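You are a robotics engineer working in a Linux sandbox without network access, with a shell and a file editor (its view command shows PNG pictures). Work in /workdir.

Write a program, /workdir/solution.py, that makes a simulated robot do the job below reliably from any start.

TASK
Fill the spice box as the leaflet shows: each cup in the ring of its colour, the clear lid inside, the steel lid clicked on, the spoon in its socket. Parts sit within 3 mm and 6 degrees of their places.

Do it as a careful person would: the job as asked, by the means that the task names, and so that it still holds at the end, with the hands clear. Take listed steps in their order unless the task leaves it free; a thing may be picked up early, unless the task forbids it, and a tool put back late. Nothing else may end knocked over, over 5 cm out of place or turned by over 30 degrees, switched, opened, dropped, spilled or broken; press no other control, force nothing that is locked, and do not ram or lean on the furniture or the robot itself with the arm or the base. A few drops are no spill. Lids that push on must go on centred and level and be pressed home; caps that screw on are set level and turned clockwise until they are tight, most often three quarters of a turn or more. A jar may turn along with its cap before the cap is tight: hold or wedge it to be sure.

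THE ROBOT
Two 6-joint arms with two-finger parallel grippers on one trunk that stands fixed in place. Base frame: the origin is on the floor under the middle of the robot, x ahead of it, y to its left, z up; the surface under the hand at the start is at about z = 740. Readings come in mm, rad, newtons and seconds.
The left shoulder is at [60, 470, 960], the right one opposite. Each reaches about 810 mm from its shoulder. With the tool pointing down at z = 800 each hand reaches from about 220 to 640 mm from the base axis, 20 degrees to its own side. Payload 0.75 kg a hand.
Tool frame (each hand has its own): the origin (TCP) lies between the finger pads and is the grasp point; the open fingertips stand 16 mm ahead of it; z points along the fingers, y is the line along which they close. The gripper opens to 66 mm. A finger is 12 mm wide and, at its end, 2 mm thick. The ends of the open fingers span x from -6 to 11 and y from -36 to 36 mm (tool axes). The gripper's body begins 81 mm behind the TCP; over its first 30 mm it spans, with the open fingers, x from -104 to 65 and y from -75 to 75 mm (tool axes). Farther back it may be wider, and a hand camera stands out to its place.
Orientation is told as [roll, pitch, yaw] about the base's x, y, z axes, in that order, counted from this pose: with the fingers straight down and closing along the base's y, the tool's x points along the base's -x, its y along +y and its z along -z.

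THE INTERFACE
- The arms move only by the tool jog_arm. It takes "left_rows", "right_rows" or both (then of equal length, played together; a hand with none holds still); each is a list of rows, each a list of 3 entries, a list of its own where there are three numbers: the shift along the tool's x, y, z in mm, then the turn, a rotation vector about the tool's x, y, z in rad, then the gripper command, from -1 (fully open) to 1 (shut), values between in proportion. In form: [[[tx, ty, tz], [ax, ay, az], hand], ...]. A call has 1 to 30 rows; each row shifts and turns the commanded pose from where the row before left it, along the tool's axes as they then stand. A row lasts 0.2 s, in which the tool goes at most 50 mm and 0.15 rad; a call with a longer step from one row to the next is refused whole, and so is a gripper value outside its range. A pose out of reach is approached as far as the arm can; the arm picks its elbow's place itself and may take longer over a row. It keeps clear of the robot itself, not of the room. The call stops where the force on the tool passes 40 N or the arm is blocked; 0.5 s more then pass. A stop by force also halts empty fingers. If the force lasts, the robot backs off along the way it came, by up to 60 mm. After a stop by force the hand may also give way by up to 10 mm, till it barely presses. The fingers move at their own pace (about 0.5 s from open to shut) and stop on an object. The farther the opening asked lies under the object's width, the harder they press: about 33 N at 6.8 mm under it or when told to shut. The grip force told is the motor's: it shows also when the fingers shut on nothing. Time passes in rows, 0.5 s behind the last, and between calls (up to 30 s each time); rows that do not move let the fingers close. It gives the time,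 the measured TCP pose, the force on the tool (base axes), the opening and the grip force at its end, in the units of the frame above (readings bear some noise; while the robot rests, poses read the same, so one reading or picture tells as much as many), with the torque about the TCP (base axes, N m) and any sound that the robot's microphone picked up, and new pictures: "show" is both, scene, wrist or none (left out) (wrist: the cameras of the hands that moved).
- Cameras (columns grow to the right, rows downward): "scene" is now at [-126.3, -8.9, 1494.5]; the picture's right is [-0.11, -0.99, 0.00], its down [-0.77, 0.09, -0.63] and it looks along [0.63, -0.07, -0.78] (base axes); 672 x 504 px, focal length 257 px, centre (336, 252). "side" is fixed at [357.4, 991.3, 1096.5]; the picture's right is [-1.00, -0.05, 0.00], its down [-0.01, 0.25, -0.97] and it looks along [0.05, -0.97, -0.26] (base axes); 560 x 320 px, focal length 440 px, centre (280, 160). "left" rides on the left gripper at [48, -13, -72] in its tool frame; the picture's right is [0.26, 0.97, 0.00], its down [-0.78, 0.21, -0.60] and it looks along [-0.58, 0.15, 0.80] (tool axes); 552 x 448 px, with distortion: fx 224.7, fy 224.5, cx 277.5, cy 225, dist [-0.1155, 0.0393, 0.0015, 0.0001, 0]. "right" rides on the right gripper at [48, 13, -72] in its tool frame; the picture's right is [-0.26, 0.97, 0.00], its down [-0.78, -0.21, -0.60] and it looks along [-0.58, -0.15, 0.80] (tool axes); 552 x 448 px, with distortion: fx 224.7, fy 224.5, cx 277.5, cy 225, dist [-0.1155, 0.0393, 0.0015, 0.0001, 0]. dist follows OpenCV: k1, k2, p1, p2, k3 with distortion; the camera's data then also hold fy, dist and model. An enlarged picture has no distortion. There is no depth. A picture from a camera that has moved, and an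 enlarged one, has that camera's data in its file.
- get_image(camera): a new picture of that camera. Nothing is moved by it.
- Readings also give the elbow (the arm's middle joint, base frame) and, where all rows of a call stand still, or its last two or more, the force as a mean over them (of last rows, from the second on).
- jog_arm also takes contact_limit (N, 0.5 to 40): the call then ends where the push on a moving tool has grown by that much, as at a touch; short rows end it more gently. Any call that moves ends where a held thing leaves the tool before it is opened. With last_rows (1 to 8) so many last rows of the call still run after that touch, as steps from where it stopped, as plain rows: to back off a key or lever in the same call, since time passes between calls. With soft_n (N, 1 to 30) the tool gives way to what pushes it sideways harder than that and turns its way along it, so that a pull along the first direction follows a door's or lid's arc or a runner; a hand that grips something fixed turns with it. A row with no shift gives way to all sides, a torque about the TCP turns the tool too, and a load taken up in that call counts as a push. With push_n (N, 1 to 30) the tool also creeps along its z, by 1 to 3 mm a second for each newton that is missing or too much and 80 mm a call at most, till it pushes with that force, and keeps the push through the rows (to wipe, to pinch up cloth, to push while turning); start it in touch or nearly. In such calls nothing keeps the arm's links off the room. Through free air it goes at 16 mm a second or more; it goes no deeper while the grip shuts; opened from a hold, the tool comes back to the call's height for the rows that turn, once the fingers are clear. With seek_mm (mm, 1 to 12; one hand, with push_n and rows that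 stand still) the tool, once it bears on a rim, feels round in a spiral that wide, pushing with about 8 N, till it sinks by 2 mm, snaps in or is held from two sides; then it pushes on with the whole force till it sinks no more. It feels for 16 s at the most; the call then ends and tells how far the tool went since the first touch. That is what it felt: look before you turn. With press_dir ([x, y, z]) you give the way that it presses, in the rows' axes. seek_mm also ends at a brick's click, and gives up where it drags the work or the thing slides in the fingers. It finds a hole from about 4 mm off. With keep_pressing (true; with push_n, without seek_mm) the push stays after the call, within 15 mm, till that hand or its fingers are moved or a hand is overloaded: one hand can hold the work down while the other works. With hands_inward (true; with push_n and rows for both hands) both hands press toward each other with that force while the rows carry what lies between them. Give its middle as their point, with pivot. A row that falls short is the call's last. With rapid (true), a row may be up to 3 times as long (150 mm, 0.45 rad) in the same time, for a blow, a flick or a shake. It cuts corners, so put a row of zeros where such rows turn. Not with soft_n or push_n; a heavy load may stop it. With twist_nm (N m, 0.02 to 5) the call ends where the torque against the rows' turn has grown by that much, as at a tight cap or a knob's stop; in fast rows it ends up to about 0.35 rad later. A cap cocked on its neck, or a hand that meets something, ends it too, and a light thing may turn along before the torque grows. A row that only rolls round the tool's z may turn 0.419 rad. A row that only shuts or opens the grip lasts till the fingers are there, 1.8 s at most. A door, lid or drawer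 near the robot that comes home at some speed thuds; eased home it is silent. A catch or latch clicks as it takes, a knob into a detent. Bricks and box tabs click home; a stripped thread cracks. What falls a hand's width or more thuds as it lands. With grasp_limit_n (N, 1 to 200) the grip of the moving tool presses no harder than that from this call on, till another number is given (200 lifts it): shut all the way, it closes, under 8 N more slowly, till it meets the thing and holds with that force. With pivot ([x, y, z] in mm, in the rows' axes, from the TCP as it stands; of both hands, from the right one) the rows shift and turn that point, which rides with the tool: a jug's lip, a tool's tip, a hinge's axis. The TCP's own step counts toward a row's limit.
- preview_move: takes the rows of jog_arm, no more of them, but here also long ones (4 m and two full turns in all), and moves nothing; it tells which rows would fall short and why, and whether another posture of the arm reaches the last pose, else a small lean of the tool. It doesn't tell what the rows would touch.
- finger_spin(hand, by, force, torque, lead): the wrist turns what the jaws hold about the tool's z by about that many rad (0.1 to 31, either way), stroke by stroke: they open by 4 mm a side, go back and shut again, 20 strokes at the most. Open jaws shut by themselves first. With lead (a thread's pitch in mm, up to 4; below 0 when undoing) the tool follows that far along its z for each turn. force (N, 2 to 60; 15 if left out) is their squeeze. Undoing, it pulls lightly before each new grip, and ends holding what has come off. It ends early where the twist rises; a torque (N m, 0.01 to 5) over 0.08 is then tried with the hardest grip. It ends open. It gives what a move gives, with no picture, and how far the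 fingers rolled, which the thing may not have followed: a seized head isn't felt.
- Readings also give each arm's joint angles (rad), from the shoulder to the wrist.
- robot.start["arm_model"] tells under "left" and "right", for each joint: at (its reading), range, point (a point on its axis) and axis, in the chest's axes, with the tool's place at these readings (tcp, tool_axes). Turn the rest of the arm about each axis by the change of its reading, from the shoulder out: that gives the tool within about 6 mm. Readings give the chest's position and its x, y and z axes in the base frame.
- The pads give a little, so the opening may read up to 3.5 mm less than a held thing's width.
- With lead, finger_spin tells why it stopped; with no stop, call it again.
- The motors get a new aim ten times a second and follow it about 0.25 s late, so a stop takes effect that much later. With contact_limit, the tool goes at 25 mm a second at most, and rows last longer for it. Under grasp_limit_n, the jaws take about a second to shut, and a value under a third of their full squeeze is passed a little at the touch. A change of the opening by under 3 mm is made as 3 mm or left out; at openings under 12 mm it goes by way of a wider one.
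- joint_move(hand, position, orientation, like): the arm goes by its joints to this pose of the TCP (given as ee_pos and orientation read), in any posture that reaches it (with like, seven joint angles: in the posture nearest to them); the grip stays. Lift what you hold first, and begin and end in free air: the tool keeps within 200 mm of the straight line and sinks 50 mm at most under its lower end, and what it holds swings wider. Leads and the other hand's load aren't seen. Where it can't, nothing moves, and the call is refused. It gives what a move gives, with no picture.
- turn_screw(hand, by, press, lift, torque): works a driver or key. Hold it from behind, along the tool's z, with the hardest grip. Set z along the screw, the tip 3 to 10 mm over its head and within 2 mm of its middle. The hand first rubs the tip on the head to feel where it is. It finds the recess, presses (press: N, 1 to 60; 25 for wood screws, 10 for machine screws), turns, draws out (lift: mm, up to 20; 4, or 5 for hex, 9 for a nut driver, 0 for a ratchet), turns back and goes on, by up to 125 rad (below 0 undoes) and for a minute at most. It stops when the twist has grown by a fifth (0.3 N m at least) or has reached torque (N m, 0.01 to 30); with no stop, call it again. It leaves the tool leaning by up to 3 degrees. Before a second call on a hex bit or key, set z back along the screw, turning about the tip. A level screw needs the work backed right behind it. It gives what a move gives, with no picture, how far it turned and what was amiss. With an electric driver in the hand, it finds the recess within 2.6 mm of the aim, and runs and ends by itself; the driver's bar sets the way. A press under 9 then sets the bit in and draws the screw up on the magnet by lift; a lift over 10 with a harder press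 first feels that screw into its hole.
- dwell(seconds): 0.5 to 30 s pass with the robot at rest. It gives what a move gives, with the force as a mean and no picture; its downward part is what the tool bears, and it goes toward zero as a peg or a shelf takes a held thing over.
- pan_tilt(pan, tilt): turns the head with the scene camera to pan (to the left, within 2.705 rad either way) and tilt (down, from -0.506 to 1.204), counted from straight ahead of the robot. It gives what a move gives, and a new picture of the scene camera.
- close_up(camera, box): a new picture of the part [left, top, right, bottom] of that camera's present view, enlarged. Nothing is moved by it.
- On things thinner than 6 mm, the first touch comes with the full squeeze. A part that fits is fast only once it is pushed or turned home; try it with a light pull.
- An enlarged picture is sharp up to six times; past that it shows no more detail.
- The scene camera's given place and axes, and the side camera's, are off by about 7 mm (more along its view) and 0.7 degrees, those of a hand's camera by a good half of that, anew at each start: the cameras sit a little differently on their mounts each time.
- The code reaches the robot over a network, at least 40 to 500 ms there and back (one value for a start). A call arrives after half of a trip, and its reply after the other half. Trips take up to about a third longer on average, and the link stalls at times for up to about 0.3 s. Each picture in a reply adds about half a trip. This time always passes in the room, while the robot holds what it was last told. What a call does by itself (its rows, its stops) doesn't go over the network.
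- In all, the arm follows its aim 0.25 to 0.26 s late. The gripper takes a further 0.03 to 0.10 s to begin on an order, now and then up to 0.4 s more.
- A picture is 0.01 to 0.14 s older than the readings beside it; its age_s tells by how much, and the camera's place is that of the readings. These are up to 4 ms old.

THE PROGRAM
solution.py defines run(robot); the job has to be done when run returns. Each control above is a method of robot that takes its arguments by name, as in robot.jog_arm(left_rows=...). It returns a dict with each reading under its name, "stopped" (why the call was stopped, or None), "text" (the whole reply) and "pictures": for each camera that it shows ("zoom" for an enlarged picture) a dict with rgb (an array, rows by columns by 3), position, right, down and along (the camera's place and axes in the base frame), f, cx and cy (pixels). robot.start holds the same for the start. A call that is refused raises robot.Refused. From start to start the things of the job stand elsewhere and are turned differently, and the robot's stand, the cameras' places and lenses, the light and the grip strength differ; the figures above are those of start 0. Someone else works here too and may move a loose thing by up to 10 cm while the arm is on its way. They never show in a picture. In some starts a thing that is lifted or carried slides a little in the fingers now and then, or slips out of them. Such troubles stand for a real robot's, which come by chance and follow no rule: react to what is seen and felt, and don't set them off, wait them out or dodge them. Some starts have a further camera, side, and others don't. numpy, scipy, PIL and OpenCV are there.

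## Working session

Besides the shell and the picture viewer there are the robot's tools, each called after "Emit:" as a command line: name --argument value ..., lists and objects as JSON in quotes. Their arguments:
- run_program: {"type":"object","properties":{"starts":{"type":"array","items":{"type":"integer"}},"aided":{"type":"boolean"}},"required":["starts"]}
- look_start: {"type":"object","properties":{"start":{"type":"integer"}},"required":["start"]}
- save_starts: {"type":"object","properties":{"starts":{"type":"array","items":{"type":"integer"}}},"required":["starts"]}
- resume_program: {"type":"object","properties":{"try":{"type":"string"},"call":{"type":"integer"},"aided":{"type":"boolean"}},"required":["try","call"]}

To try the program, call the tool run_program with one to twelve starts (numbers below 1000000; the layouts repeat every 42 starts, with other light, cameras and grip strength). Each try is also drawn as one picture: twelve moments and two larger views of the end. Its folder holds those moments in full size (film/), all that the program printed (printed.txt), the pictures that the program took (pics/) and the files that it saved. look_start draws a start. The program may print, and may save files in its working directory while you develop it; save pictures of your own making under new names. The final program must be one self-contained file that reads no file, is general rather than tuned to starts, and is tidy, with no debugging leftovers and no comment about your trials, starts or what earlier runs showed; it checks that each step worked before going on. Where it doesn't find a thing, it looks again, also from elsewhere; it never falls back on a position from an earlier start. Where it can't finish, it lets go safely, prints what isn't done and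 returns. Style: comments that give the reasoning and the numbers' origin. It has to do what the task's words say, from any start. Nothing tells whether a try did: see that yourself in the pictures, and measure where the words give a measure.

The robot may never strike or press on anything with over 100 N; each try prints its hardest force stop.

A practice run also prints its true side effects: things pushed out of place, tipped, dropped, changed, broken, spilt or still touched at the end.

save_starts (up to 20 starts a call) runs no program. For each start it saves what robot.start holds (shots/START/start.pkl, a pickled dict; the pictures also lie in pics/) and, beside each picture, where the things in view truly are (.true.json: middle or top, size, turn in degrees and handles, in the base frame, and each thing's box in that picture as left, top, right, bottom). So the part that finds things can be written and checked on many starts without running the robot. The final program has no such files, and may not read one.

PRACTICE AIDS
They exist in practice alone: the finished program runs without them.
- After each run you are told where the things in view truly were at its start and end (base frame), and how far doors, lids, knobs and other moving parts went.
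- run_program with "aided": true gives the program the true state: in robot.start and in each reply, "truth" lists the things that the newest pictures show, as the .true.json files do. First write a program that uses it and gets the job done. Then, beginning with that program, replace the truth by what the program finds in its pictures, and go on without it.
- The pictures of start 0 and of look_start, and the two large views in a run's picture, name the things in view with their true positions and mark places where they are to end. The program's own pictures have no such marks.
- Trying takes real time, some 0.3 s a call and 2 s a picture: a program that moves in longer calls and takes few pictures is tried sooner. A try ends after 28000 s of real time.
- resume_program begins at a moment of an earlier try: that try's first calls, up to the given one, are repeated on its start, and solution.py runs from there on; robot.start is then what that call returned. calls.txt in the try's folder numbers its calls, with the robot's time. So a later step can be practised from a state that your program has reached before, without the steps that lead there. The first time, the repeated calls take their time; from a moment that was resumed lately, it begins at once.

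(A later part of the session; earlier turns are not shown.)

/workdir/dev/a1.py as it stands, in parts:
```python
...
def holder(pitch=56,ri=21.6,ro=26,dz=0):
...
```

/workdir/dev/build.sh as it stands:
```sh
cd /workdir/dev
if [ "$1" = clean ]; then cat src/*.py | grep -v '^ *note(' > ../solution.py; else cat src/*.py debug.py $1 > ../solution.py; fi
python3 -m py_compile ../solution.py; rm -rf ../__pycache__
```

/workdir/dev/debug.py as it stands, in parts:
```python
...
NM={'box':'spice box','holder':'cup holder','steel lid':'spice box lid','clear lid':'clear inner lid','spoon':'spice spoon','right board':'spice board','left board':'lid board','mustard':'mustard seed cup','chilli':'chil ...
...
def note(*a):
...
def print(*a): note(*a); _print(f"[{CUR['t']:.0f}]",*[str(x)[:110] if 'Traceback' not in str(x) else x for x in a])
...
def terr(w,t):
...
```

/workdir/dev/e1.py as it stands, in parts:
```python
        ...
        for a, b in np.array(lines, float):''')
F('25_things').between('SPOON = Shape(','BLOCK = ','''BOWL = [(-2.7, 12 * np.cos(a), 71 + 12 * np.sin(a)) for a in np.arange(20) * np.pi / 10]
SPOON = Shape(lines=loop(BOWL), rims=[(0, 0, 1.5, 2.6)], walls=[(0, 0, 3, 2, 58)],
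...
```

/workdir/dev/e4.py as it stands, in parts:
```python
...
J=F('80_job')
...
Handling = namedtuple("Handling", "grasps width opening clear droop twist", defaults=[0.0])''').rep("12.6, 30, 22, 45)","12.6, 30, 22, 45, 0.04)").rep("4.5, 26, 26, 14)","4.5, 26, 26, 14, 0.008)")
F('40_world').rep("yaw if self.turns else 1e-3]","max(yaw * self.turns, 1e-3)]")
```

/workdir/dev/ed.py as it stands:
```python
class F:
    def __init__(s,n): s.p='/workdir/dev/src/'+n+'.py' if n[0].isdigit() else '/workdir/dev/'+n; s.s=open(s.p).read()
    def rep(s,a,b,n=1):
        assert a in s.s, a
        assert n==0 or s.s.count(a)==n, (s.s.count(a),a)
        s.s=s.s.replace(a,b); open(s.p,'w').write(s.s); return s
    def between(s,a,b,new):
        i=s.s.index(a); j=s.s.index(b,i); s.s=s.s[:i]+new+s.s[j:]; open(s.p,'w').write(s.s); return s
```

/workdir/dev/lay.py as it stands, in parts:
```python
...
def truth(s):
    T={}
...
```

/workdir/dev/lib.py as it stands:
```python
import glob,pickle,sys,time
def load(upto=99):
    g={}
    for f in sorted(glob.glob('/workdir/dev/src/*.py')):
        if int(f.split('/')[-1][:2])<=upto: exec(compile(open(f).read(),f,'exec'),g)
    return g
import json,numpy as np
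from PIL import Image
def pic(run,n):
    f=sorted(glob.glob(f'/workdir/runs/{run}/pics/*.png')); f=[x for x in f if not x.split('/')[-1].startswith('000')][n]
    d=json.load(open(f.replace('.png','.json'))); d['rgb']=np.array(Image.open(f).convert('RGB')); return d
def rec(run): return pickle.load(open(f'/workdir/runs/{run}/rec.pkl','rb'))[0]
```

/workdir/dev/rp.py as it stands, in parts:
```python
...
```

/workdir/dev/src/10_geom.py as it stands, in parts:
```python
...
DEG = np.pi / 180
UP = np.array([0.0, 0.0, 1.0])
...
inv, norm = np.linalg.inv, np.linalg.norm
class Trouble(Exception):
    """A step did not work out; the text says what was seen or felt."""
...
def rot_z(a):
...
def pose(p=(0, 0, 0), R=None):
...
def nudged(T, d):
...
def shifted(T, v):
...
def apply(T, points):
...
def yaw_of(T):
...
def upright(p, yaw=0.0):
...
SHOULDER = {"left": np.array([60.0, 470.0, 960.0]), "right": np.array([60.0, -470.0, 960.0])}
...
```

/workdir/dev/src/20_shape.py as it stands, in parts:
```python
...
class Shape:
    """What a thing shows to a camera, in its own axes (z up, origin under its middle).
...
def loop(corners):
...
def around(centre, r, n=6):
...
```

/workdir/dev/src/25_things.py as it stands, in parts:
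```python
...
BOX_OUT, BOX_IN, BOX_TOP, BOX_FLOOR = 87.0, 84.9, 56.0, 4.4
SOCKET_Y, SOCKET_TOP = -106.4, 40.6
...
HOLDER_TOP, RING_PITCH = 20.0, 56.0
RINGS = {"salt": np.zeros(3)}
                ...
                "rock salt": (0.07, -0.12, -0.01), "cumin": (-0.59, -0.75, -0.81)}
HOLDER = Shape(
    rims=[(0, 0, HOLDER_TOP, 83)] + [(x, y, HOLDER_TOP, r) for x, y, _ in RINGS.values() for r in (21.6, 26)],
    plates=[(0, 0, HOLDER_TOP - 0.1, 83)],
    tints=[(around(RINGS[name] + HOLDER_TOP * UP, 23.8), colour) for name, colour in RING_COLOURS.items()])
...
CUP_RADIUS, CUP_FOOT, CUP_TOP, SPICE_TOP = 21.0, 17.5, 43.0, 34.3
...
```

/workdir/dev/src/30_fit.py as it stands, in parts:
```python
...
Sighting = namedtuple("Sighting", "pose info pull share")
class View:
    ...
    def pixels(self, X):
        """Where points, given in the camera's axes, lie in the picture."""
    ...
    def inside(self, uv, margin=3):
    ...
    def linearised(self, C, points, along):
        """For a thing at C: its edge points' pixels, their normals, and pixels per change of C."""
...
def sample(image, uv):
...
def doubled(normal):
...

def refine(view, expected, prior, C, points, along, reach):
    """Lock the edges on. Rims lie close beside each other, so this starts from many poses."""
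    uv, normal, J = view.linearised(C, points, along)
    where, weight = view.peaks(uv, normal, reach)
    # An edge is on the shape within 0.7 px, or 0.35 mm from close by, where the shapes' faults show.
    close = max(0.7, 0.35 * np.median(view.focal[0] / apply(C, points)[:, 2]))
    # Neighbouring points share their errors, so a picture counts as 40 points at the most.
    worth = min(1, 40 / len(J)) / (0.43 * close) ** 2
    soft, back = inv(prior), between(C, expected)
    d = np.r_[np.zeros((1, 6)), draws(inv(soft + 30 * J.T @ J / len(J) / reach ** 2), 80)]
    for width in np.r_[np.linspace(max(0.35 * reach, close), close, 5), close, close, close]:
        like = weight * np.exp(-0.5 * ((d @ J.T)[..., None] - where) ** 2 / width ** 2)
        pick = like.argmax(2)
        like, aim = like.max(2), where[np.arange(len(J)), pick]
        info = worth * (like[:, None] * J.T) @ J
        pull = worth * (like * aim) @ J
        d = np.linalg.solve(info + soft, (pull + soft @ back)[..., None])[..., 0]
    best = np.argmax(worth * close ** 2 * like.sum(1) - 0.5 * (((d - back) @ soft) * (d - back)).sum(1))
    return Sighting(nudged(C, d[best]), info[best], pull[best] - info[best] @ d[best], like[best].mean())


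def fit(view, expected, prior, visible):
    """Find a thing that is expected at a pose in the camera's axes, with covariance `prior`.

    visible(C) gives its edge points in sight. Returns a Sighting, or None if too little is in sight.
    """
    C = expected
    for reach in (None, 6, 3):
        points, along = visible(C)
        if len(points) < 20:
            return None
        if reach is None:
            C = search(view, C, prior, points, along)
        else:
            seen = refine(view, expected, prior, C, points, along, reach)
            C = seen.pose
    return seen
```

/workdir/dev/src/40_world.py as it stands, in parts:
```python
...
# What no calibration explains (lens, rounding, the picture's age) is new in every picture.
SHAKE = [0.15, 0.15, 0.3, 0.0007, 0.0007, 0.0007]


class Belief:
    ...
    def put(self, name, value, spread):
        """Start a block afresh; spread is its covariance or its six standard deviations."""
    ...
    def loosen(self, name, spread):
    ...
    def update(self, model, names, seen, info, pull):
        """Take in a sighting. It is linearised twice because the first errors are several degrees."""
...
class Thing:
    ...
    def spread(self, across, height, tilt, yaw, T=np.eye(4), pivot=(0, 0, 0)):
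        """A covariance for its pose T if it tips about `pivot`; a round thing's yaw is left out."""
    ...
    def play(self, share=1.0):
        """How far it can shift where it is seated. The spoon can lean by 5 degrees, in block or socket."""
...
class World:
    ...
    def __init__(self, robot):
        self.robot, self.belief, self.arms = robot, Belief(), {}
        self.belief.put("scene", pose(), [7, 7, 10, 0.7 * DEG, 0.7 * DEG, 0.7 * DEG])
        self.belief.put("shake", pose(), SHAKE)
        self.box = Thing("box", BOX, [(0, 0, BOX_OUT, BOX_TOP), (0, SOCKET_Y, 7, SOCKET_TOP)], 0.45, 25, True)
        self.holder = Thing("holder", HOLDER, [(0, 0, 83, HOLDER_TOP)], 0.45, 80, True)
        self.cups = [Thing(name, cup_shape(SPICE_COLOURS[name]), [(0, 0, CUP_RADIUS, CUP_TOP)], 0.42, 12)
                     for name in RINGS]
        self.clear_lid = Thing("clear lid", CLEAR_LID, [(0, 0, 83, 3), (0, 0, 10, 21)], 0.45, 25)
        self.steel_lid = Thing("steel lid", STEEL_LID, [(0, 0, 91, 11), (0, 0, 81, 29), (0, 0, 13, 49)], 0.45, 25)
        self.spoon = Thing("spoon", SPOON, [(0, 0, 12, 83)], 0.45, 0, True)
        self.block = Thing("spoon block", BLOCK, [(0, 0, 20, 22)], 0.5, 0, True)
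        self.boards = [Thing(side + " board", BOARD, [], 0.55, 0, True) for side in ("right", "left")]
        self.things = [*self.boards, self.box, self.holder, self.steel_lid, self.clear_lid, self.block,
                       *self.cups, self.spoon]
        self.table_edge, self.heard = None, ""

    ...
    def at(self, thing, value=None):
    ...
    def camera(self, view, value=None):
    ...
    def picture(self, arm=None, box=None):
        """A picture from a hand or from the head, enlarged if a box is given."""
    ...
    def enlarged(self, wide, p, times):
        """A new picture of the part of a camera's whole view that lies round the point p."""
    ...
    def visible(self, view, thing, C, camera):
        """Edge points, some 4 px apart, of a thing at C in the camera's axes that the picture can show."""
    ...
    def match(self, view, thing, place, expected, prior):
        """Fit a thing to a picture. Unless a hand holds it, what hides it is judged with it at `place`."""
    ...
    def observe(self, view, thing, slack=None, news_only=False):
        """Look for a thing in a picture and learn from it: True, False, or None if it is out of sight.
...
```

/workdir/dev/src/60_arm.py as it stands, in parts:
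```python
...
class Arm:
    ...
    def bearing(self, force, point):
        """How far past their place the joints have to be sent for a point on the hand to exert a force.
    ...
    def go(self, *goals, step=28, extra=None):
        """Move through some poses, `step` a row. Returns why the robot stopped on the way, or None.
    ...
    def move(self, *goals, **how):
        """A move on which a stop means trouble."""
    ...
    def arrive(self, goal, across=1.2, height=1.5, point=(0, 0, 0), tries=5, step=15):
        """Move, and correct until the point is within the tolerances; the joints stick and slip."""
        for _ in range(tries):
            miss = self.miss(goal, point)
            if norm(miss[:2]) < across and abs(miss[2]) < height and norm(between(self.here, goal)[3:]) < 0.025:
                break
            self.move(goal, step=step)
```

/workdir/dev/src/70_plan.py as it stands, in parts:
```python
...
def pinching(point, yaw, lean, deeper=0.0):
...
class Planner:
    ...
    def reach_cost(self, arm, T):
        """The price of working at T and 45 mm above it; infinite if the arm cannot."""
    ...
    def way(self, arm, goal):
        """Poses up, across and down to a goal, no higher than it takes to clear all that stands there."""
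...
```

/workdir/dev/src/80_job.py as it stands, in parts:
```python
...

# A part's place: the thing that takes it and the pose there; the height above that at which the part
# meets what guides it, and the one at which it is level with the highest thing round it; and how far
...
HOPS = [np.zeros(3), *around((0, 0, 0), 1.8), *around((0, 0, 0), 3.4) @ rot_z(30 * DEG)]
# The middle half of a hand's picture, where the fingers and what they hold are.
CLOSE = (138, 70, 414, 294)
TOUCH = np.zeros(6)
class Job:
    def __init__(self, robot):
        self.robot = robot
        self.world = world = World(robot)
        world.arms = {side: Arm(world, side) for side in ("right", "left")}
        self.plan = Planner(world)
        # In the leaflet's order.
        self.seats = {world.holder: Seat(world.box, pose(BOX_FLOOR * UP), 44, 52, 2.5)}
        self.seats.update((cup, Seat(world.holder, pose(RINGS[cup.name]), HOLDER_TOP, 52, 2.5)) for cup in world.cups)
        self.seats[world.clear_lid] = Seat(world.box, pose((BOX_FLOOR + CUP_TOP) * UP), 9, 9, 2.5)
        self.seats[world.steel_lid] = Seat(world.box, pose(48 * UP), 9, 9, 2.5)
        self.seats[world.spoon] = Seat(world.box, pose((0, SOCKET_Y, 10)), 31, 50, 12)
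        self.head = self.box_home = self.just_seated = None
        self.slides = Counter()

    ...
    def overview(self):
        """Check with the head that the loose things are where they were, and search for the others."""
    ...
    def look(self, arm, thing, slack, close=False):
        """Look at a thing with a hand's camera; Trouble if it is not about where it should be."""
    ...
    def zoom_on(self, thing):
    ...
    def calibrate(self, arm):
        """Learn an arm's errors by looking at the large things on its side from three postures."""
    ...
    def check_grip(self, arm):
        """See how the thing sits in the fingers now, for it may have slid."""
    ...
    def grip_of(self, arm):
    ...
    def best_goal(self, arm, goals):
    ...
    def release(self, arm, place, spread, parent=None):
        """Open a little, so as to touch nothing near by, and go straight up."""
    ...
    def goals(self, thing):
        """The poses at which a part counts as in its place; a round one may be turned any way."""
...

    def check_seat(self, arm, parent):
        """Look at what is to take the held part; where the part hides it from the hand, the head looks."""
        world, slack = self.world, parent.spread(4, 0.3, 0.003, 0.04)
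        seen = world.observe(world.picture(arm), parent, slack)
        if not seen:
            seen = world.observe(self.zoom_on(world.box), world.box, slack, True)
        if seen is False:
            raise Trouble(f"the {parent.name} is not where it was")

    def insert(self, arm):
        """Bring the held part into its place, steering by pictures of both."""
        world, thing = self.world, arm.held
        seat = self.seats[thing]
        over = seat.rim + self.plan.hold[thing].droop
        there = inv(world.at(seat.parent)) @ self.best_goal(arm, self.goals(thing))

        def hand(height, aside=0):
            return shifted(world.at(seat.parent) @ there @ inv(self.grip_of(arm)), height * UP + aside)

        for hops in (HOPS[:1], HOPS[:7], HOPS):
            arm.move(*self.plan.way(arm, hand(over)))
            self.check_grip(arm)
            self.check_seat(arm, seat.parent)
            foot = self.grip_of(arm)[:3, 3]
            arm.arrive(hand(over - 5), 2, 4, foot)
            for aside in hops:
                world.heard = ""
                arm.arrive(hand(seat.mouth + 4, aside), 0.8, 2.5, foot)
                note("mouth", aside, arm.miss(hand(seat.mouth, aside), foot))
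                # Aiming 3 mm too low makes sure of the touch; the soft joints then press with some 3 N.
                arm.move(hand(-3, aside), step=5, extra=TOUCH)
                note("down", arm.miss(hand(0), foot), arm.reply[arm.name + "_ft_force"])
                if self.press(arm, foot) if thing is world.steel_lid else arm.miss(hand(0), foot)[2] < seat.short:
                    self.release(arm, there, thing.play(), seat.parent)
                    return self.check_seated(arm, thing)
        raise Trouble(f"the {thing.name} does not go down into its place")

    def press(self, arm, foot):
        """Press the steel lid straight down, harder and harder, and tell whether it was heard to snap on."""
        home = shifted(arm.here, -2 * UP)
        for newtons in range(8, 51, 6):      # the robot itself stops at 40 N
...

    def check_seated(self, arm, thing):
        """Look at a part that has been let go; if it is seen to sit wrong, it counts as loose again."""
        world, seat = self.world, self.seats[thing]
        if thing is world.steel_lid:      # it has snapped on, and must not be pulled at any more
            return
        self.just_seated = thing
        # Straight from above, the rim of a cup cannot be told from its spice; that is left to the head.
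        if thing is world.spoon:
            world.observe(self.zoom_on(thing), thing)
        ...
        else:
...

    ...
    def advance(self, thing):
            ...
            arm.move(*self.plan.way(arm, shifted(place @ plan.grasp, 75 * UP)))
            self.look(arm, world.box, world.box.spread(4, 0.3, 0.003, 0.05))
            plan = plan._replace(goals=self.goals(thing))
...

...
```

```bash
cd /workdir/dev && cat > e5.py <<'E'
from ed import F
F('25_things').rep('''HOLDER = Shape(
    rims=[(0, 0, HOLDER_TOP, 83)]''','''HOLDER = Shape(
    lines=loop([(82.3, 6.5, HOLDER_TOP), (75, 6.5, HOLDER_TOP), (75, -6.5, HOLDER_TOP), (82.3, -6.5, HOLDER_TOP)])[:3],
    rims=[(0, 0, HOLDER_TOP, 82.7)]''')
f=F('30_fit')
f.rep('''def refine(view''','''def tell_yaw(J):
    """Which edge points show how a thing is turned, given their pixels per change of its pose."""
    return np.abs(J[:, 5]) > 10 * norm(J[:, :3], axis=1)


def search_yaw(view, C, expected, prior, points, along):
    """Try every yaw on the few edges that show it, as those of the socket and the key of the box."""
    telling = tell_yaw(view.linearised(C, points, along)[2])
    doubt = np.sqrt(prior[5, 5])
    if telling.sum() < 8 or doubt < 0.02:
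        return C
    field, best = cv2.GaussianBlur(view.field, (0, 0), 1), (-np.inf, C)
    for yaw in np.arange(-3 * doubt, 3 * doubt, 0.008):
        T = C @ upright((0, 0, 0), between(C, expected)[5] + yaw)
        uv, normal, _ = view.linearised(T, points[telling], along[telling])
        score = ((sample(field, uv[None])[0] * doubled(normal)).sum(1) * view.inside(uv)).mean()
        best = max(best, (score - 0.008 * (yaw / doubt) ** 2, T), key=lambda option: option[0])
    return best[1]


def refine(view''')
f.rep('''    return Sighting(nudged(C, d[best]), info[best], pull[best] - info[best] @ d[best], like[best].mean())''',
'''    share, telling = like[best].mean(), tell_yaw(J)
    if telling.sum() >= 8:
        share = 0.7 * share + 0.3 * like[best, telling].mean()
    return Sighting(nudged(C, d[best]), info[best], pull[best] - info[best] @ d[best], share)''')
f.rep('''            seen = refine(view, expected, prior, C, points, along, reach)
            C = seen.pose
''','''            seen = refine(view, expected, prior, C, points, along, reach)
            C = search_yaw(view, seen.pose, expected, prior, points, along) if reach == 6 else None
''')
f=F('40_world')
f.rep('''SHAKE = [0.15, 0.15, 0.3, 0.0007, 0.0007, 0.0007]
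''','''SHAKE = [0.15, 0.15, 0.3, 0.0007, 0.0007, 0.0007]
HEAD_SHAKE = [1.5, 1.5, 1.5, 0.0007, 0.0007, 0.0007]      # the head looks from seven times as far
''')
f.rep('''        self.belief.put("shake", pose(), SHAKE)
        return view''','''        self.belief.put("shake", pose(), SHAKE if arm else HEAD_SHAKE)
        return view''')
f=F('60_arm')
f.rep('''        """Move, and correct until the point is within the tolerances; the joints stick and slip."""
        for _ in range(tries):
            miss = self.miss(goal, point)
            if norm(miss[:2]) < across and abs(miss[2]) < height and norm(between(self.here, goal)[3:]) < 0.025:
                break
            self.move(goal, step=step)
''','''        """Move, and correct until one or more points are within the tolerances; the joints stick and slip.

        Returns how far to the side they are left.
        """
        while True:
            miss = np.atleast_2d(self.miss(goal, point))
            aside, turned = norm(miss[:, :2], axis=1).max(), norm(between(self.here, goal)[3:])
            if aside < across and np.abs(miss[:, 2]).max() < height and turned < 0.025 or not tries:
                return aside
            self.move(goal, step=step)
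            tries -= 1
''')
f=F('80_job')
f.between("# A part's place:","# The middle half",'''# A part's place: the thing that takes it and the pose there; the heights above that at which the part
# meets one guide after another, and the one at which it is level with the highest thing round it; how
# far short of its place the hand may seem to stop if the part has not come down on an edge; and where
# to aim, one try after another, before looking again.
Seat = namedtuple("Seat", "parent pose guides rim short hops", defaults=[2.5, [(0, 0, 0)]])
# The parts have 0.6 to 2.2 mm of play all round, and the notch has 1.5 mm to either side of the key.
HOPS = [(0, 0, 0), *around((0, 0, 0), 1.8), *around((0, 0, 0), 3.4) @ rot_z(30 * DEG)]
KEY_HOPS = [(0, y, 0) for y in (0, 1.6, -1.6, 3, -3)]
''')
f.between("        self.seats = {world.holder","        self.head = self.box_home",'''        self.seats = {world.holder: Seat(world.box, pose(BOX_FLOOR * UP), (34, 17.5), 52, 3.5, KEY_HOPS)}
        self.seats.update((cup, Seat(world.holder, pose(RINGS[cup.name]), (HOLDER_TOP,), 52)) for cup in world.cups)
        self.seats[world.clear_lid] = Seat(world.box, pose((BOX_FLOOR + CUP_TOP) * UP), (9,), 9)
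        self.seats[world.steel_lid] = Seat(world.box, pose(48 * UP), (9,), 9, 4.8)
        self.seats[world.spoon] = Seat(world.box, pose((0, SOCKET_Y, 10)), (31,), 50, 12)
''')
f.between("    def check_seat(","    def check_seated",'''    def check_seat(self, arm, parent):
        """Look at what is to take the held part; where the part hides it from the hand, the head looks."""
        world, view = self.world, self.world.picture(arm)
        seen = world.observe(view, world.box, world.box.spread(4, 0.3, 0.003, 0.06))
        if parent is world.holder:
            seen = world.observe(view, parent, parent.play(2)) or seen
        if not seen and world.observe(self.zoom_on(world.box), world.box, news_only=True) is False:
            raise Trouble("the box is not where it was")

    def insert(self, arm):
        """Bring the held part into its place, steering by pictures of both."""
        world, thing = self.world, arm.held
        seat = self.seats[thing]
        over = seat.rim + self.plan.hold[thing].droop
        there = inv(world.at(seat.parent)) @ self.best_goal(arm, self.goals(thing))

        def hand(height, aside=(0, 0, 0)):
            return world.at(seat.parent) @ pose(height * UP + aside) @ there @ inv(self.grip_of(arm))

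        for hops in (seat.hops, HOPS[:7], HOPS):
            arm.move(*self.plan.way(arm, hand(over)))
            self.check_grip(arm)
            self.check_seat(arm, seat.parent)
            self.best_goal(arm, [world.at(seat.parent) @ there])
            foot = self.grip_of(arm)[:3, 3]
            marks = apply(self.grip_of(arm), [(0, 0, 0)] + [(79, 0, HOLDER_TOP)] * (thing is world.holder))
            arm.arrive(hand(over - 5), 2, 4, foot)
            for k, aside in enumerate(hops):
                world.heard = ""
                for height in seat.guides[-1 if k else 0:]:
                    if arm.arrive(hand(height + 4, aside), 0.8, 2.5, marks) > 3.5:
                        raise Trouble(f"the hand does not get the {thing.name} over its place")
                    note("mouth", np.array(aside), arm.miss(hand(height, aside), marks).ravel())
                # Aiming 3 mm too low makes sure of the touch; the soft joints then press with some 3 N.
                arm.move(hand(-3, aside), step=5, extra=TOUCH)
                note("down", arm.miss(hand(0), marks).ravel(), arm.reply[arm.name + "_ft_force"])
                if arm.miss(hand(0), foot)[2] < seat.short and (thing is not world.steel_lid or self.press(arm, foot)):
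                    if thing is world.holder or thing in world.cups:
                        self.centre(arm, world.at(world.box) @ pose(BOX_FLOOR * UP + there[:3, 3] * [1, 1, 0], there[:3, :3]))
                    self.release(arm, there, thing.play(), seat.parent)
                    return self.check_seated(arm, thing)
        raise Trouble(f"the {thing.name} does not go down into its place")

    def centre(self, arm, place):
        """The holder's play and a cup's add up to 3 mm, so whatever is held draws it to the box's middle."""
        goal, foot = place @ inv(self.grip_of(arm)), self.grip_of(arm)[:3, 3]
        if norm(arm.miss(goal, foot)[:2]) > 1.4:
            arm.arrive(shifted(goal, 2 * UP), 0.8, 2, foot, tries=3)
            arm.move(shifted(goal, -2 * UP), step=5, extra=TOUCH)
            note("centred", arm.miss(goal, foot))
            self.world.belief.loosen(self.world.holder.name, self.world.holder.play() * (arm.held is not self.world.holder))

    def press(self, arm, foot):
        """Press the steel lid straight down, harder and harder, and tell whether it was heard to snap on."""
        home = shifted(arm.here, -2 * UP)
        for newtons in range(8, 45, 6):      # the robot itself stops at 40 N
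            if "snap" in self.world.heard or arm.go(home, extra=arm.bearing(-newtons * UP, foot)):
                break
            note("press", newtons, arm.miss(home, foot), arm.reply[arm.name + "_ft_force"])
        arm.go(arm.here, extra=TOUCH)
        return "snap" in self.world.heard

''')
f.rep("self.look(arm, world.box, world.box.spread(4, 0.3, 0.003, 0.05))","self.look(arm, world.box, world.box.spread(4, 0.3, 0.003, 0.08))")
E
python3 e5.py && sh build.sh && grep -n -E "box" ../runs/016_start59/log.txt | head -30 | cut -c1-200
```

```text
1:[4] survey right board:[ 446 -223  740]y1 left board:[439 367 740]y-5 box:[475  81 740]y3 holder:[ 552 -315  750]y-163 steel lid:[515 421 749] clear lid:[357 308 749] spoon block:[ 310 -101  749]y0 
7:[40] v5 l box unseen
9:[44] v6 l box  True 0.59  250 [ 1.3 -1.7 -0.1 -0.2 -0.1  0. ] T[475  72 768]e[2 0 0]y-1@4
17:[50] v7 l box unseen
25:[78] > slide_box call 32
26:[89] v15 l box  True 0.70/0.70  345 [-0.8  0.6  0.1  0.  -0.2 -0.2] T[475  72 768]e[ 2 -2  0]y-1@4
33:[106] v16 l box  True 0.65/0.65  349 [-3.1 -1.4  0.5 -0.1 -0.2 -0.5] T[347  47 768]e[0 0 0]y-7@10
34:[111] survey box:[347  60 740]y3T[347  47 768]e[0 0 0]y-7@10
38:[120] v21 r box  True 0.46  135 [-4.1 -0.2  5.6  0.6  0.8  0.5] T[347  47 768]e[3 2 0]y-7@10
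42:[124] v22 r box  True 0.54  161 [-0.6  1.9 -0.2  0.2  0.2 -0.1] T[347  47 768]e[3 3 0]y-7@10
49:[130] v23 r box unseen
52:[140] v24 r box  True 0.57/0.57  449 [-0.3 -0.8  1.9  0.1  0.4 -0.1] T[347  47 768]e[3 2 0]y-7@10
59:[165] v29 r box unseen
63:[179] v32 r box unseen
72:[229] v38 r box  True 0.62/0.64  405 [-0.4 -0.2  1.3  0.1 -0.1  0.1] T[347  47 768]e[3 2 1]y-7@10
79:[255] v43 r box unseen
83:[267] v46 r box unseen
99:[342] v49 r box unseen
100:[342] v50 s box  True 0.19/0.72 MOVED 521 [-5.  -9.   0.9 -0.1 -0.1  8. ] T[343  39 768]e[4 2 1]y0@11
109:[390] survey box:[342  50 741]y11T[339  32 768]e[6 5 1]y0@11 holder:[342  48 746]y12T[337  44 755]e[5 4 1]y0@12
188:[694] v111 l box  True 0.64/0.64  231 [-0.5 -1.7 -0.  -0.2  0.1  0.2] T[339  32 768]e[6 4 1]y0@11
195:[709] v116 l box  True 0.76/0.77  123 [-0.7 -0.4 -0.2  0.1  0.1 -0. ] T[339  32 768]e[5 3 1]y0@11
202:[730] v121 l box  True 0.66/0.67  238 [ 0.1  0.  -0.7  0.   0.1  0.2] T[339  32 768]e[5 3 1]y0@11
209:[748] v126 l box unseen
210:[748] v127 s box  True 0.39/0.73 MOVED 393 [-2.7 -4.1 -0.2  0.  -0.  -0.1] T[339  32 768]e[3 0 1]y0@11
228:[796] v133 l box  True 0.47/0.66 MOVED 229 [ 2.8  4.   0.3 -0.1  0.1  0.5] T[340  32 768]e[4 3 1]y0@11
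235:[812] v138 l box unseen
243:[835] > slide_box call 501
244:[843] v143 l box  True 0.93/0.57  27 [0.2 0.4 0.4 0.1 0.1 0. ] T[340  32 768]e[4 4 1]y0@11
251:[860] v144 l box  True 0.94/0.44  25 [ 1.8  0.1  0.5 -0.   0.   0. ] T[448  58 768]e[5 4 1]y0@11
```

```bash
cd /workdir/dev && cat > n2.py <<'E'
from rp import *
run='016_start59'; j,w,R=world(run)
for t in w.things:
    if t is not w.box: t.known=False
ims=[]
for r in R:
    if r[0]=='see' and r[6]=='box' and r[2] in (15,16,22,24,38) and r[3]:
        n=r[2]; arm=w.arms[r[3]]; v=view(w,run,n,arm,50 if n<17 else 66); C=r[9][0]
        T=w.camera(v)@C; w.belief.put('box',T,np.ones(6)*1e-3)
        for yaw in (0.12,0.08):
            s=w.match(v,w.box,T,C,w.box.spread(3,0.5,0.004,yaw)); s0=w.match(v,w.box,T,C,w.box.spread(1,0.5,0.004,0.004))
            print(n,yaw,round(s0.share,2),round(s.share,2),between(C,s.pose)[5]/DEG,yaw_of(r[10])/DEG, 1/np.sqrt(s.info[5,5]+1e-9)/DEG)
        im=(v.rgb[...,::-1]**0.75*255).astype(np.uint8).copy()
        for u in np.round(v.pixels(apply(s.pose,w.visible(v,w.box,s.pose,w.camera(v))[0]))).astype(int): im[u[1],u[0]]=(0,255,0)
        ims.append(im)
cv2.imwrite('m.png',np.hstack(ims[1:4:2]))
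E
rm -f m.png; python3 n2.py
```

```text
15 0.12 0.71 0.71 -0.18225696969463925 3.040587433564746 0.151393081655717
15 0.08 0.71 0.71 -0.17921979711686314 3.040587433564746 0.15178922554531837
16 0.12 0.57 0.69 7.164508925980951 2.6959156126970294 0.15115598383341744
16 0.08 0.57 0.69 7.151807643588481 2.6959156126970294 0.15124215545654554
22 0.12 0.44 0.6 7.177649416941063 3.243035283086516 0.052508065311425295
22 0.08 0.43 0.61 7.152642448394395 3.243035283086516 0.05309617629756142
24 0.12 0.46 0.48 7.528270084713139 3.123776480128851 0.08206960836742597
24 0.08 0.46 0.49 7.502951982212236 3.123776480128851 0.0828717536905219
38 0.12 0.5 0.62 7.779261274770711 3.1388022489209213 0.13756872010611876
38 0.08 0.51 0.62 7.752034137095198 3.1388022489209213 0.13823330627880023
```

View /workdir/dev/m.png

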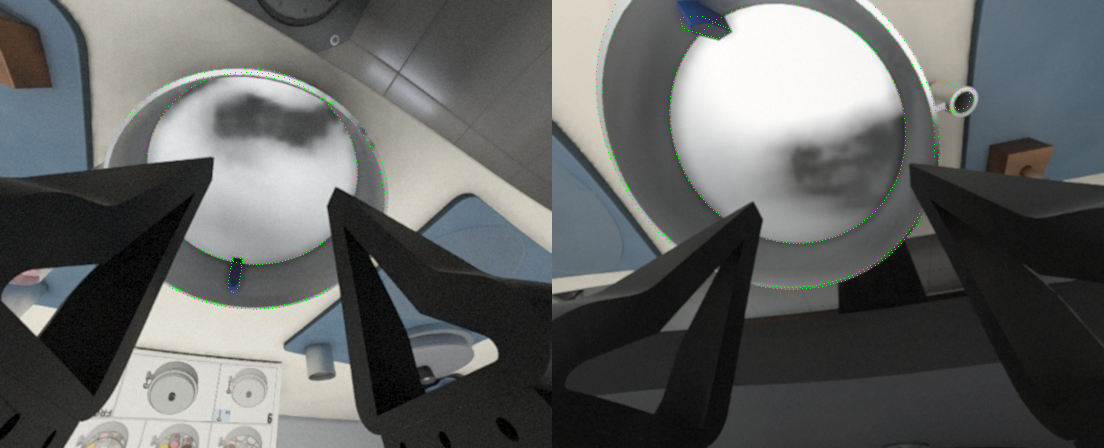

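```bash
cd /workdir/dev && cat t_surv.py | head -50; cat t_fall.py | head -60; cat lay.py; ls ../shots
```

```text
from lib import *
G=load(60); globals().update(G)
import lay
NM={'box':'spice box','holder':'cup holder','steel lid':'spice box lid','clear lid':'clear inner lid','spoon block':'spice spoon','right board':'spice board','left board':'lid board','mustard':'mustard seed cup','chilli':'chilli powder cup'}
class Fake:
    def __init__(s,tiles,full): s.t=tiles; s.k=0; s.full=View(full)
    def close_up(s,camera,box):
        s.k+=1
        if s.k<=3: return {'pictures':{'zoom':s.t[s.k-1]}}
        m=(np.array(box[:2])+box[2:])/2; d=np.r_[(m-s.full.centre)/s.full.focal,1]
        return {'pictures':{'zoom':min(s.t,key=lambda p:abs(View(p).pixels(inv(View(p).told)[:3,:3]@s.full.told[:3,:3]@d*900)[0]-336))}}
def data(s):
    if isinstance(s,int): d=pickle.load(open(f'../runs/008_start{s}/data.pkl','rb')); return [d['R'],d['R'],d['L']],d['full']
    return [pic(s,k) for k in (1,2,3)],pic(s,0)
_m=World.match; LOG=[]; ST={}
_tr=Survey.trial
def match(self,view,thing,place,e,p): r=_m(self,view,thing,place,e,p); ST['r']=(view,r); return r
World.match=match
def trial(self,thing,T,loose):
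    f=_tr(self,thing,T,loose); view,r=ST['r']
    if r:
        X=self.world.camera(view)@r.pose; l=(thing,r.share,apply(X,thing.middle),float(self.tint(self.view_of(X[:3,3]),thing,X)[0]),self.scan(thing,X,0,1)[0],tilt_of(X)/DEG,loose)
        if l[3]>.25 and l[4]>.12: LOG.append(l)
    return f
Survey.trial=trial
if __name__=='__main__':
  for s in sys.argv[1:]:
    s=int(s) if s.isdigit() else s; T=lay.truth(s if isinstance(s,int) else int(s.split('start')[1])%42); t0=time.time(); LOG.clear()
    tiles,full=data(s); w=World(Fake(tiles,full)); wide=View(full); wide.arm=None; w.belief.put('shake',pose(),np.ones(6)*1e-4); sv=Survey(w,wide)
    sv.hunt(w.things[:-1])
    t1=time.time(); out=[]
    for t in w.things[:-1]:
        tr=T[NM.get(t.name,t.name+' cup')]; L=[l for l in LOG if l[0] is t]
        good=[l for l in L if norm(l[2][:2]-tr['centre'][:2])<30]; bad=[l for l in L if not any(l is g for g in good)]
        f=lambda L:(lambda l:f'{l[1]*100:.0f}/{l[3]*100:.0f}/{l[4]*100:.0f}'+('L' if l[6] else ''))(max(L,key=lambda l:l[1])) if L else '-'
        o=f'{t.name[:4]} {f(good)} x{f(bad)}'
        if not t.known: o+=' MISSING'
        else:
            X=w.at(t); e=apply(X,(0,-13,28) if t is w.box else t.middle)-tr['centre']
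            if norm(e[:2])>22: o+=f' WRONG {e.round()}'
            if t.turns and abs(wrap(yaw_of(X)-(tr['yaw']+90)*DEG))>.07: o+=f" YAW{wrap(yaw_of(X)-(tr['yaw']+90)*DEG)/DEG:.0f}"
            if tilt_of(X)>.06 or tr['tilt']>3: o+=f" t{tilt_of(X)/DEG:.0f}/{tr['tilt']}"
            if not sv.confirm(t): o+=' UNCONF'
        out.append(o)
    print(s,'|'.join(out),f'{t1-t0:.0f}s',flush=True)
from t_surv import *
s=int(sys.argv[1]); name=sys.argv[2]; T=lay.truth(s)
tiles,full=data(s); w=World(Fake(tiles,full)); wide=View(full); wide.arm=None; w.belief.put('shake',pose(),np.ones(6)*1e-4); sv=Survey(w,wide)
th=[t for t in w.things if t.name==name][0]
sv.hunt([t for t in w.things[:-1] if t is not th])
for v in sv.views: sv.explain_away(v)
tr=T[NM.get(name,name+' cup')]; c=np.array(tr['centre'])
print('edge',w.table_edge,w.back_edge(),c)
R=[]
for tilt in (30,45,60,75,90,105):
  for a in range(0,360,15):
    Rm=rot_z(a*DEG)@rot_y(tilt*DEG); sc,X=sv.scan(th,pose(c-Rm@th.middle,Rm),20,2); R.append((sc,tilt,a,apply(X,th.middle).round(),X))
R.sort(key=lambda r:-r[0])
for r in R[:8]: print(r[:4])
v=sv.view_of(c); cam=w.camera(v); ims=[]
for r in R[:4]:
    C=inv(cam)@r[4]; P=w.visible(v,th,C,cam)[0]; m=v.pixels(apply(inv(cam),c)).astype(int)
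    im=cv2.resize((v.rgb[m[1]-35:m[1]+35,m[0]-35:m[0]+35,::-1]**.7*255).astype(np.uint8),None,fx=4,fy=4,interpolation=cv2.INTER_CUBIC)
    for u in (v.pixels(apply(C,P))-m+35.5)*4: cv2.circle(im,(int(u[0]),int(u[1])),1,(0,255,0),-1)
    ims.append(im)
cv2.imwrite(f'f{s}.png',np.hstack(ims))
for X in sv.fallen(th): print(apply(X,th.middle).round(),tilt_of(X)/DEG,sv.scan(th,X,0)[0])
import json,glob,numpy as np
def truth(s):
    T={}
    for f in sorted(glob.glob(f'/workdir/shots/{s}/pics/*.true.json')):
        d=json.load(open(f))
        for t in (d if isinstance(d,list) else d['things']): T[t['name']]=t
    return T
if __name__=='__main__':
  R=np.array([60,-470]);L=np.array([60,470])
  for s in range(20):
    T=truth(s); c=lambda n:np.array(T[n]['centre'][:2]); d=lambda p,S:int(np.linalg.norm(p-S))
    sb,lb=c('spice board'),c('lid board'); w=np.array([sb[0]-165-35+85,sb[1]+155+118])
    cups=[n for n in T if n.endswith(' cup')]
    print(s,'box',c('spice box'),T['spice box']['yaw'],'sb',sb,T['spice board']['yaw'],'lb',lb,T['lid board']['yaw'],'gap',lb[1]-sb[1]-310,'work R/L',d(w,R),d(w,L),'hold',d(c('cup holder'),R),T['cup holder']['yaw'],'cupmax',max(d(c(n),R) for n in cups),'lids',d(c('clear inner lid'),L),d(c('spice box lid'),L),T['clear inner lid']['tilt'],T['spice box lid']['tilt'],'spoon',T['spice spoon']['yaw'])
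0
1
10
11
12
13
14
15
16
17
18
19
2
3
4
5
6
7
8
9
```

```bash
cd /workdir/dev && (python3 t_surv.py 016_start42 016_start45 016_start46 016_start47 016_start50 016_start51 > a.txt 2>&1 &  python3 t_surv.py 016_start52 016_start53 016_start56 016_start59 016_start60 016_start61 > b.txt 2>&1; wait); cat a.txt b.txt | sed 's/ x-//g' | cut -c1-330; python3 - <<'E'
import lay
for s in range(20):
    T=lay.truth(s)
    print(s,[(n,t['centre'],t['tilt']) for n,t in T.items() if t['tilt']>1])
E
```

```text
016_start42 righ 78/62/69|left 83/76/75|box 71/78/63 x31/40/29|hold 87/87/73|stee 69/99/61|clea 82/100/37|spoo 83/94/56 x50/59/22|salt 72/95/54 x47/97/23|fenn 73/83/46|must 75/91/50|chil 75/76/47|turm 81/77/51 x44/28/16|rock 74/93/53|cumi 77/92/50 24s
016_start45 righ 80/71/57|left 83/76/70|box 73/80/64 x25/40/27|hold 89/64/73|stee 77/100/59|clea 83/100/40 x30/84/13|spoo 85/90/57 x51/47/18|salt 82/94/52 x46/97/14|fenn 79/81/51|must 83/93/59|chil 84/78/47|turm 81/76/58 x49/27/13|rock 77/88/49|cumi 87/90/57 24s
016_start46 righ 87/76/60|left 83/76/69|box 72/74/61 x40/40/28|hold 86/79/71 t5/5|stee 73/99/58|clea 82/99/38 x35/82/12|spoo 88/90/55|salt 84/95/54 x48/96/15|fenn 78/83/50|must 77/91/45|chil 81/79/53|turm 80/70/63 x53/30/18|rock 79/90/50|cumi 81/90/49 24s
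016_start47 righ 81/76/62|left 82/76/69|box 71/72/61 x32/40/31|hold 82/85/69 t5/5|stee 70/99/60|clea 80/100/31 x28/83/15|spoo 84/93/51|salt 70/96/49 x41/84/30|fenn 73/79/47|must 73/95/52|chil 82/79/56|turm 76/77/63 x45/33/16|rock 70/92/47|cumi 82/94/51 21s
016_start50 righ 81/73/60|left 83/76/73|box 71/80/63 x36/40/23|hold 87/74/69 t4/4|stee 72/98/59|clea 82/100/38 x29/78/19|spoo 84/91/57 x59/56/15|salt 78/96/53 x31/87/23|fenn 78/84/49|must 81/97/46|chil 87/83/58|turm 81/74/54|rock 74/91/46|cumi 78/93/52 15s
016_start51 righ 86/58/65|left 83/75/71|box 71/85/59 x37/40/30|hold 82/83/68 t5/5|stee 70/99/61|clea 78/100/32|spoo 83/94/53 x53/41/26|salt 72/96/50|fenn 75/86/48|must 81/98/56|chil 75/78/52|turm 79/73/62 x45/25/17|rock 67/87/51|cumi 78/93/54 15s
016_start52 righ 84/68/58|left 83/77/66|box 70/52/58 x38/40/23|hold 88/68/69|stee 77/95/52|clea 80/100/32 x29/76/12|spoo 87/85/51 x49/29/21|salt 79/97/41 x44/96/15|fenn 74/83/39|must 80/95/45|chil 78/79/43|turm 81/78/60 x44/37/14|rock 69/86/32|cumi 79/93/51 24s
016_start53 righ 82/55/63|left 84/77/67|box 71/77/58 x36/40/23|hold 87/66/67|stee 76/96/54|clea 78/100/33|spoo 82/87/51 x44/57/14|salt 73/95/44 x46/96/22|fenn 71/85/38|must 76/92/43|chil 79/79/41|turm 79/77/54|rock 72/81/46|cumi 72/94/36 24s
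016_start56 righ 83/72/68|left 84/77/70|box 72/78/60 x24/40/27|hold 88/80/71|stee 76/99/59|clea 81/100/37|spoo 85/95/54 x48/61/17|salt 83/96/53 x37/79/24|fenn 77/84/49|must 77/97/52|chil 84/78/58|turm 82/75/61 x48/30/16|rock 76/87/48|cumi 75/94/44 24s
016_start59 righ 83/68/63|left 82/73/71|box 71/74/63 x35/40/30|hold 85/74/72|stee 70/97/60|clea 81/99/36|spoo 84/94/58 x47/52/22|salt 83/97/56 x32/78/22|fenn 84/84/51|must 79/93/61|chil 80/75/48|turm 80/72/56 x49/28/13|rock 78/91/49|cumi 71/90/50 22s
016_start60 righ 83/52/59|left 83/76/71|box 72/85/65 x35/40/25|hold 87/71/74|stee 76/100/60|clea 81/99/40 x31/79/17|spoo 86/94/59 x51/52/22|salt 80/94/52 x31/89/22|fenn 77/82/52|must 80/91/54|chil 86/73/60|turm 82/69/65|rock 78/88/49|cumi 85/90/56 15s
016_start61 righ 81/61/70|left 83/75/73|box 70/75/64 x29/40/29|hold 85/75/74|stee 69/99/63|clea 81/99/37|spoo 86/84/58 x43/48/20|salt 77/90/52 x41/92/16|fenn 75/79/49|must 78/90/55|chil 75/78/55|turm 71/70/64|rock 73/92/50|cumi 78/90/57 17s
0 []
1 [('cup holder', [577.0, -411.0, 755.0], 7), ('cumin cup', [272.0, -309.0, 767.0], 23)]
2 [('cup holder', [627.0, -357.0, 756.0], 5)]
3 []
4 [('cup holder', [603.0, -321.0, 756.0], 5)]
5 [('cup holder', [575.0, -291.0, 756.0], 5)]
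6 [('chilli powder cup', [639.0, -198.0, 767.0], 57)]
7 [('cup holder', [564.0, -302.0, 756.0], 5), ('cumin cup', [270.0, -155.0, 766.0], 20)]
8 [('cup holder', [581.0, -369.0, 755.0], 4)]
9 [('cup holder', [570.0, -370.0, 756.0], 5)]
10 []
11 []
12 []
13 []
14 []
15 [('cup holder', [572.0, -356.0, 756.0], 5), ('turmeric cup', [243.0, -383.0, 761.0], 90)]
16 [('cup holder', [638.0, -370.0, 756.0], 5)]Traceback (most recent call last):
  File "<stdin>", line 4, in <module>
KeyError: 'tilt'
```

```bash
cd /workdir/dev && cat > x_fall.py <<'E'

def do(self):
    w=self.world; self.overview(); self.robot.get_image(camera='scene')
    arm=w.arms['right']; self.calibrate(arm); self.overview()
    for t in w.cups:
        tr=CUR['alltruth'][NM.get(t.name,t.name+' cup')]
        if tr['tilt']>5:
            c=np.array(tr['centre']); print(t.name,t.known,tr, (w.at(t), terr(w,t)) if t.known else '')
            v=w.enlarged(self.head,c,6); print('zoom',v.n); REC.append(('cam',v.n,w.camera(v),t.name,c))
            rad=np.arctan2(*(c-SHOULDER['right'])[1::-1])
            for yaw,lean,h in ((0,0.5 if c[0]>600 else 0,90),(1.5,0.0,60),(np.pi,-0.5 if c[0]>600 else 0,60)):
                try:
                    g=pinching(c+h*UP,rad+yaw,lean)
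                    if self.plan.reach_cost(arm,g)==np.inf: print('no reach',yaw); continue
                    arm.move(*self.plan.way(arm,g)); v=w.picture(arm); REC.append(('cam',v.n,w.camera(v),t.name,c)); v=w.picture(arm,CLOSE); REC.append(('cam',v.n,w.camera(v),t.name,c))
                except Exception as e: print(e)
Job.do=do
E
sh build.sh x_fall.py
```

```text
(no output)
```

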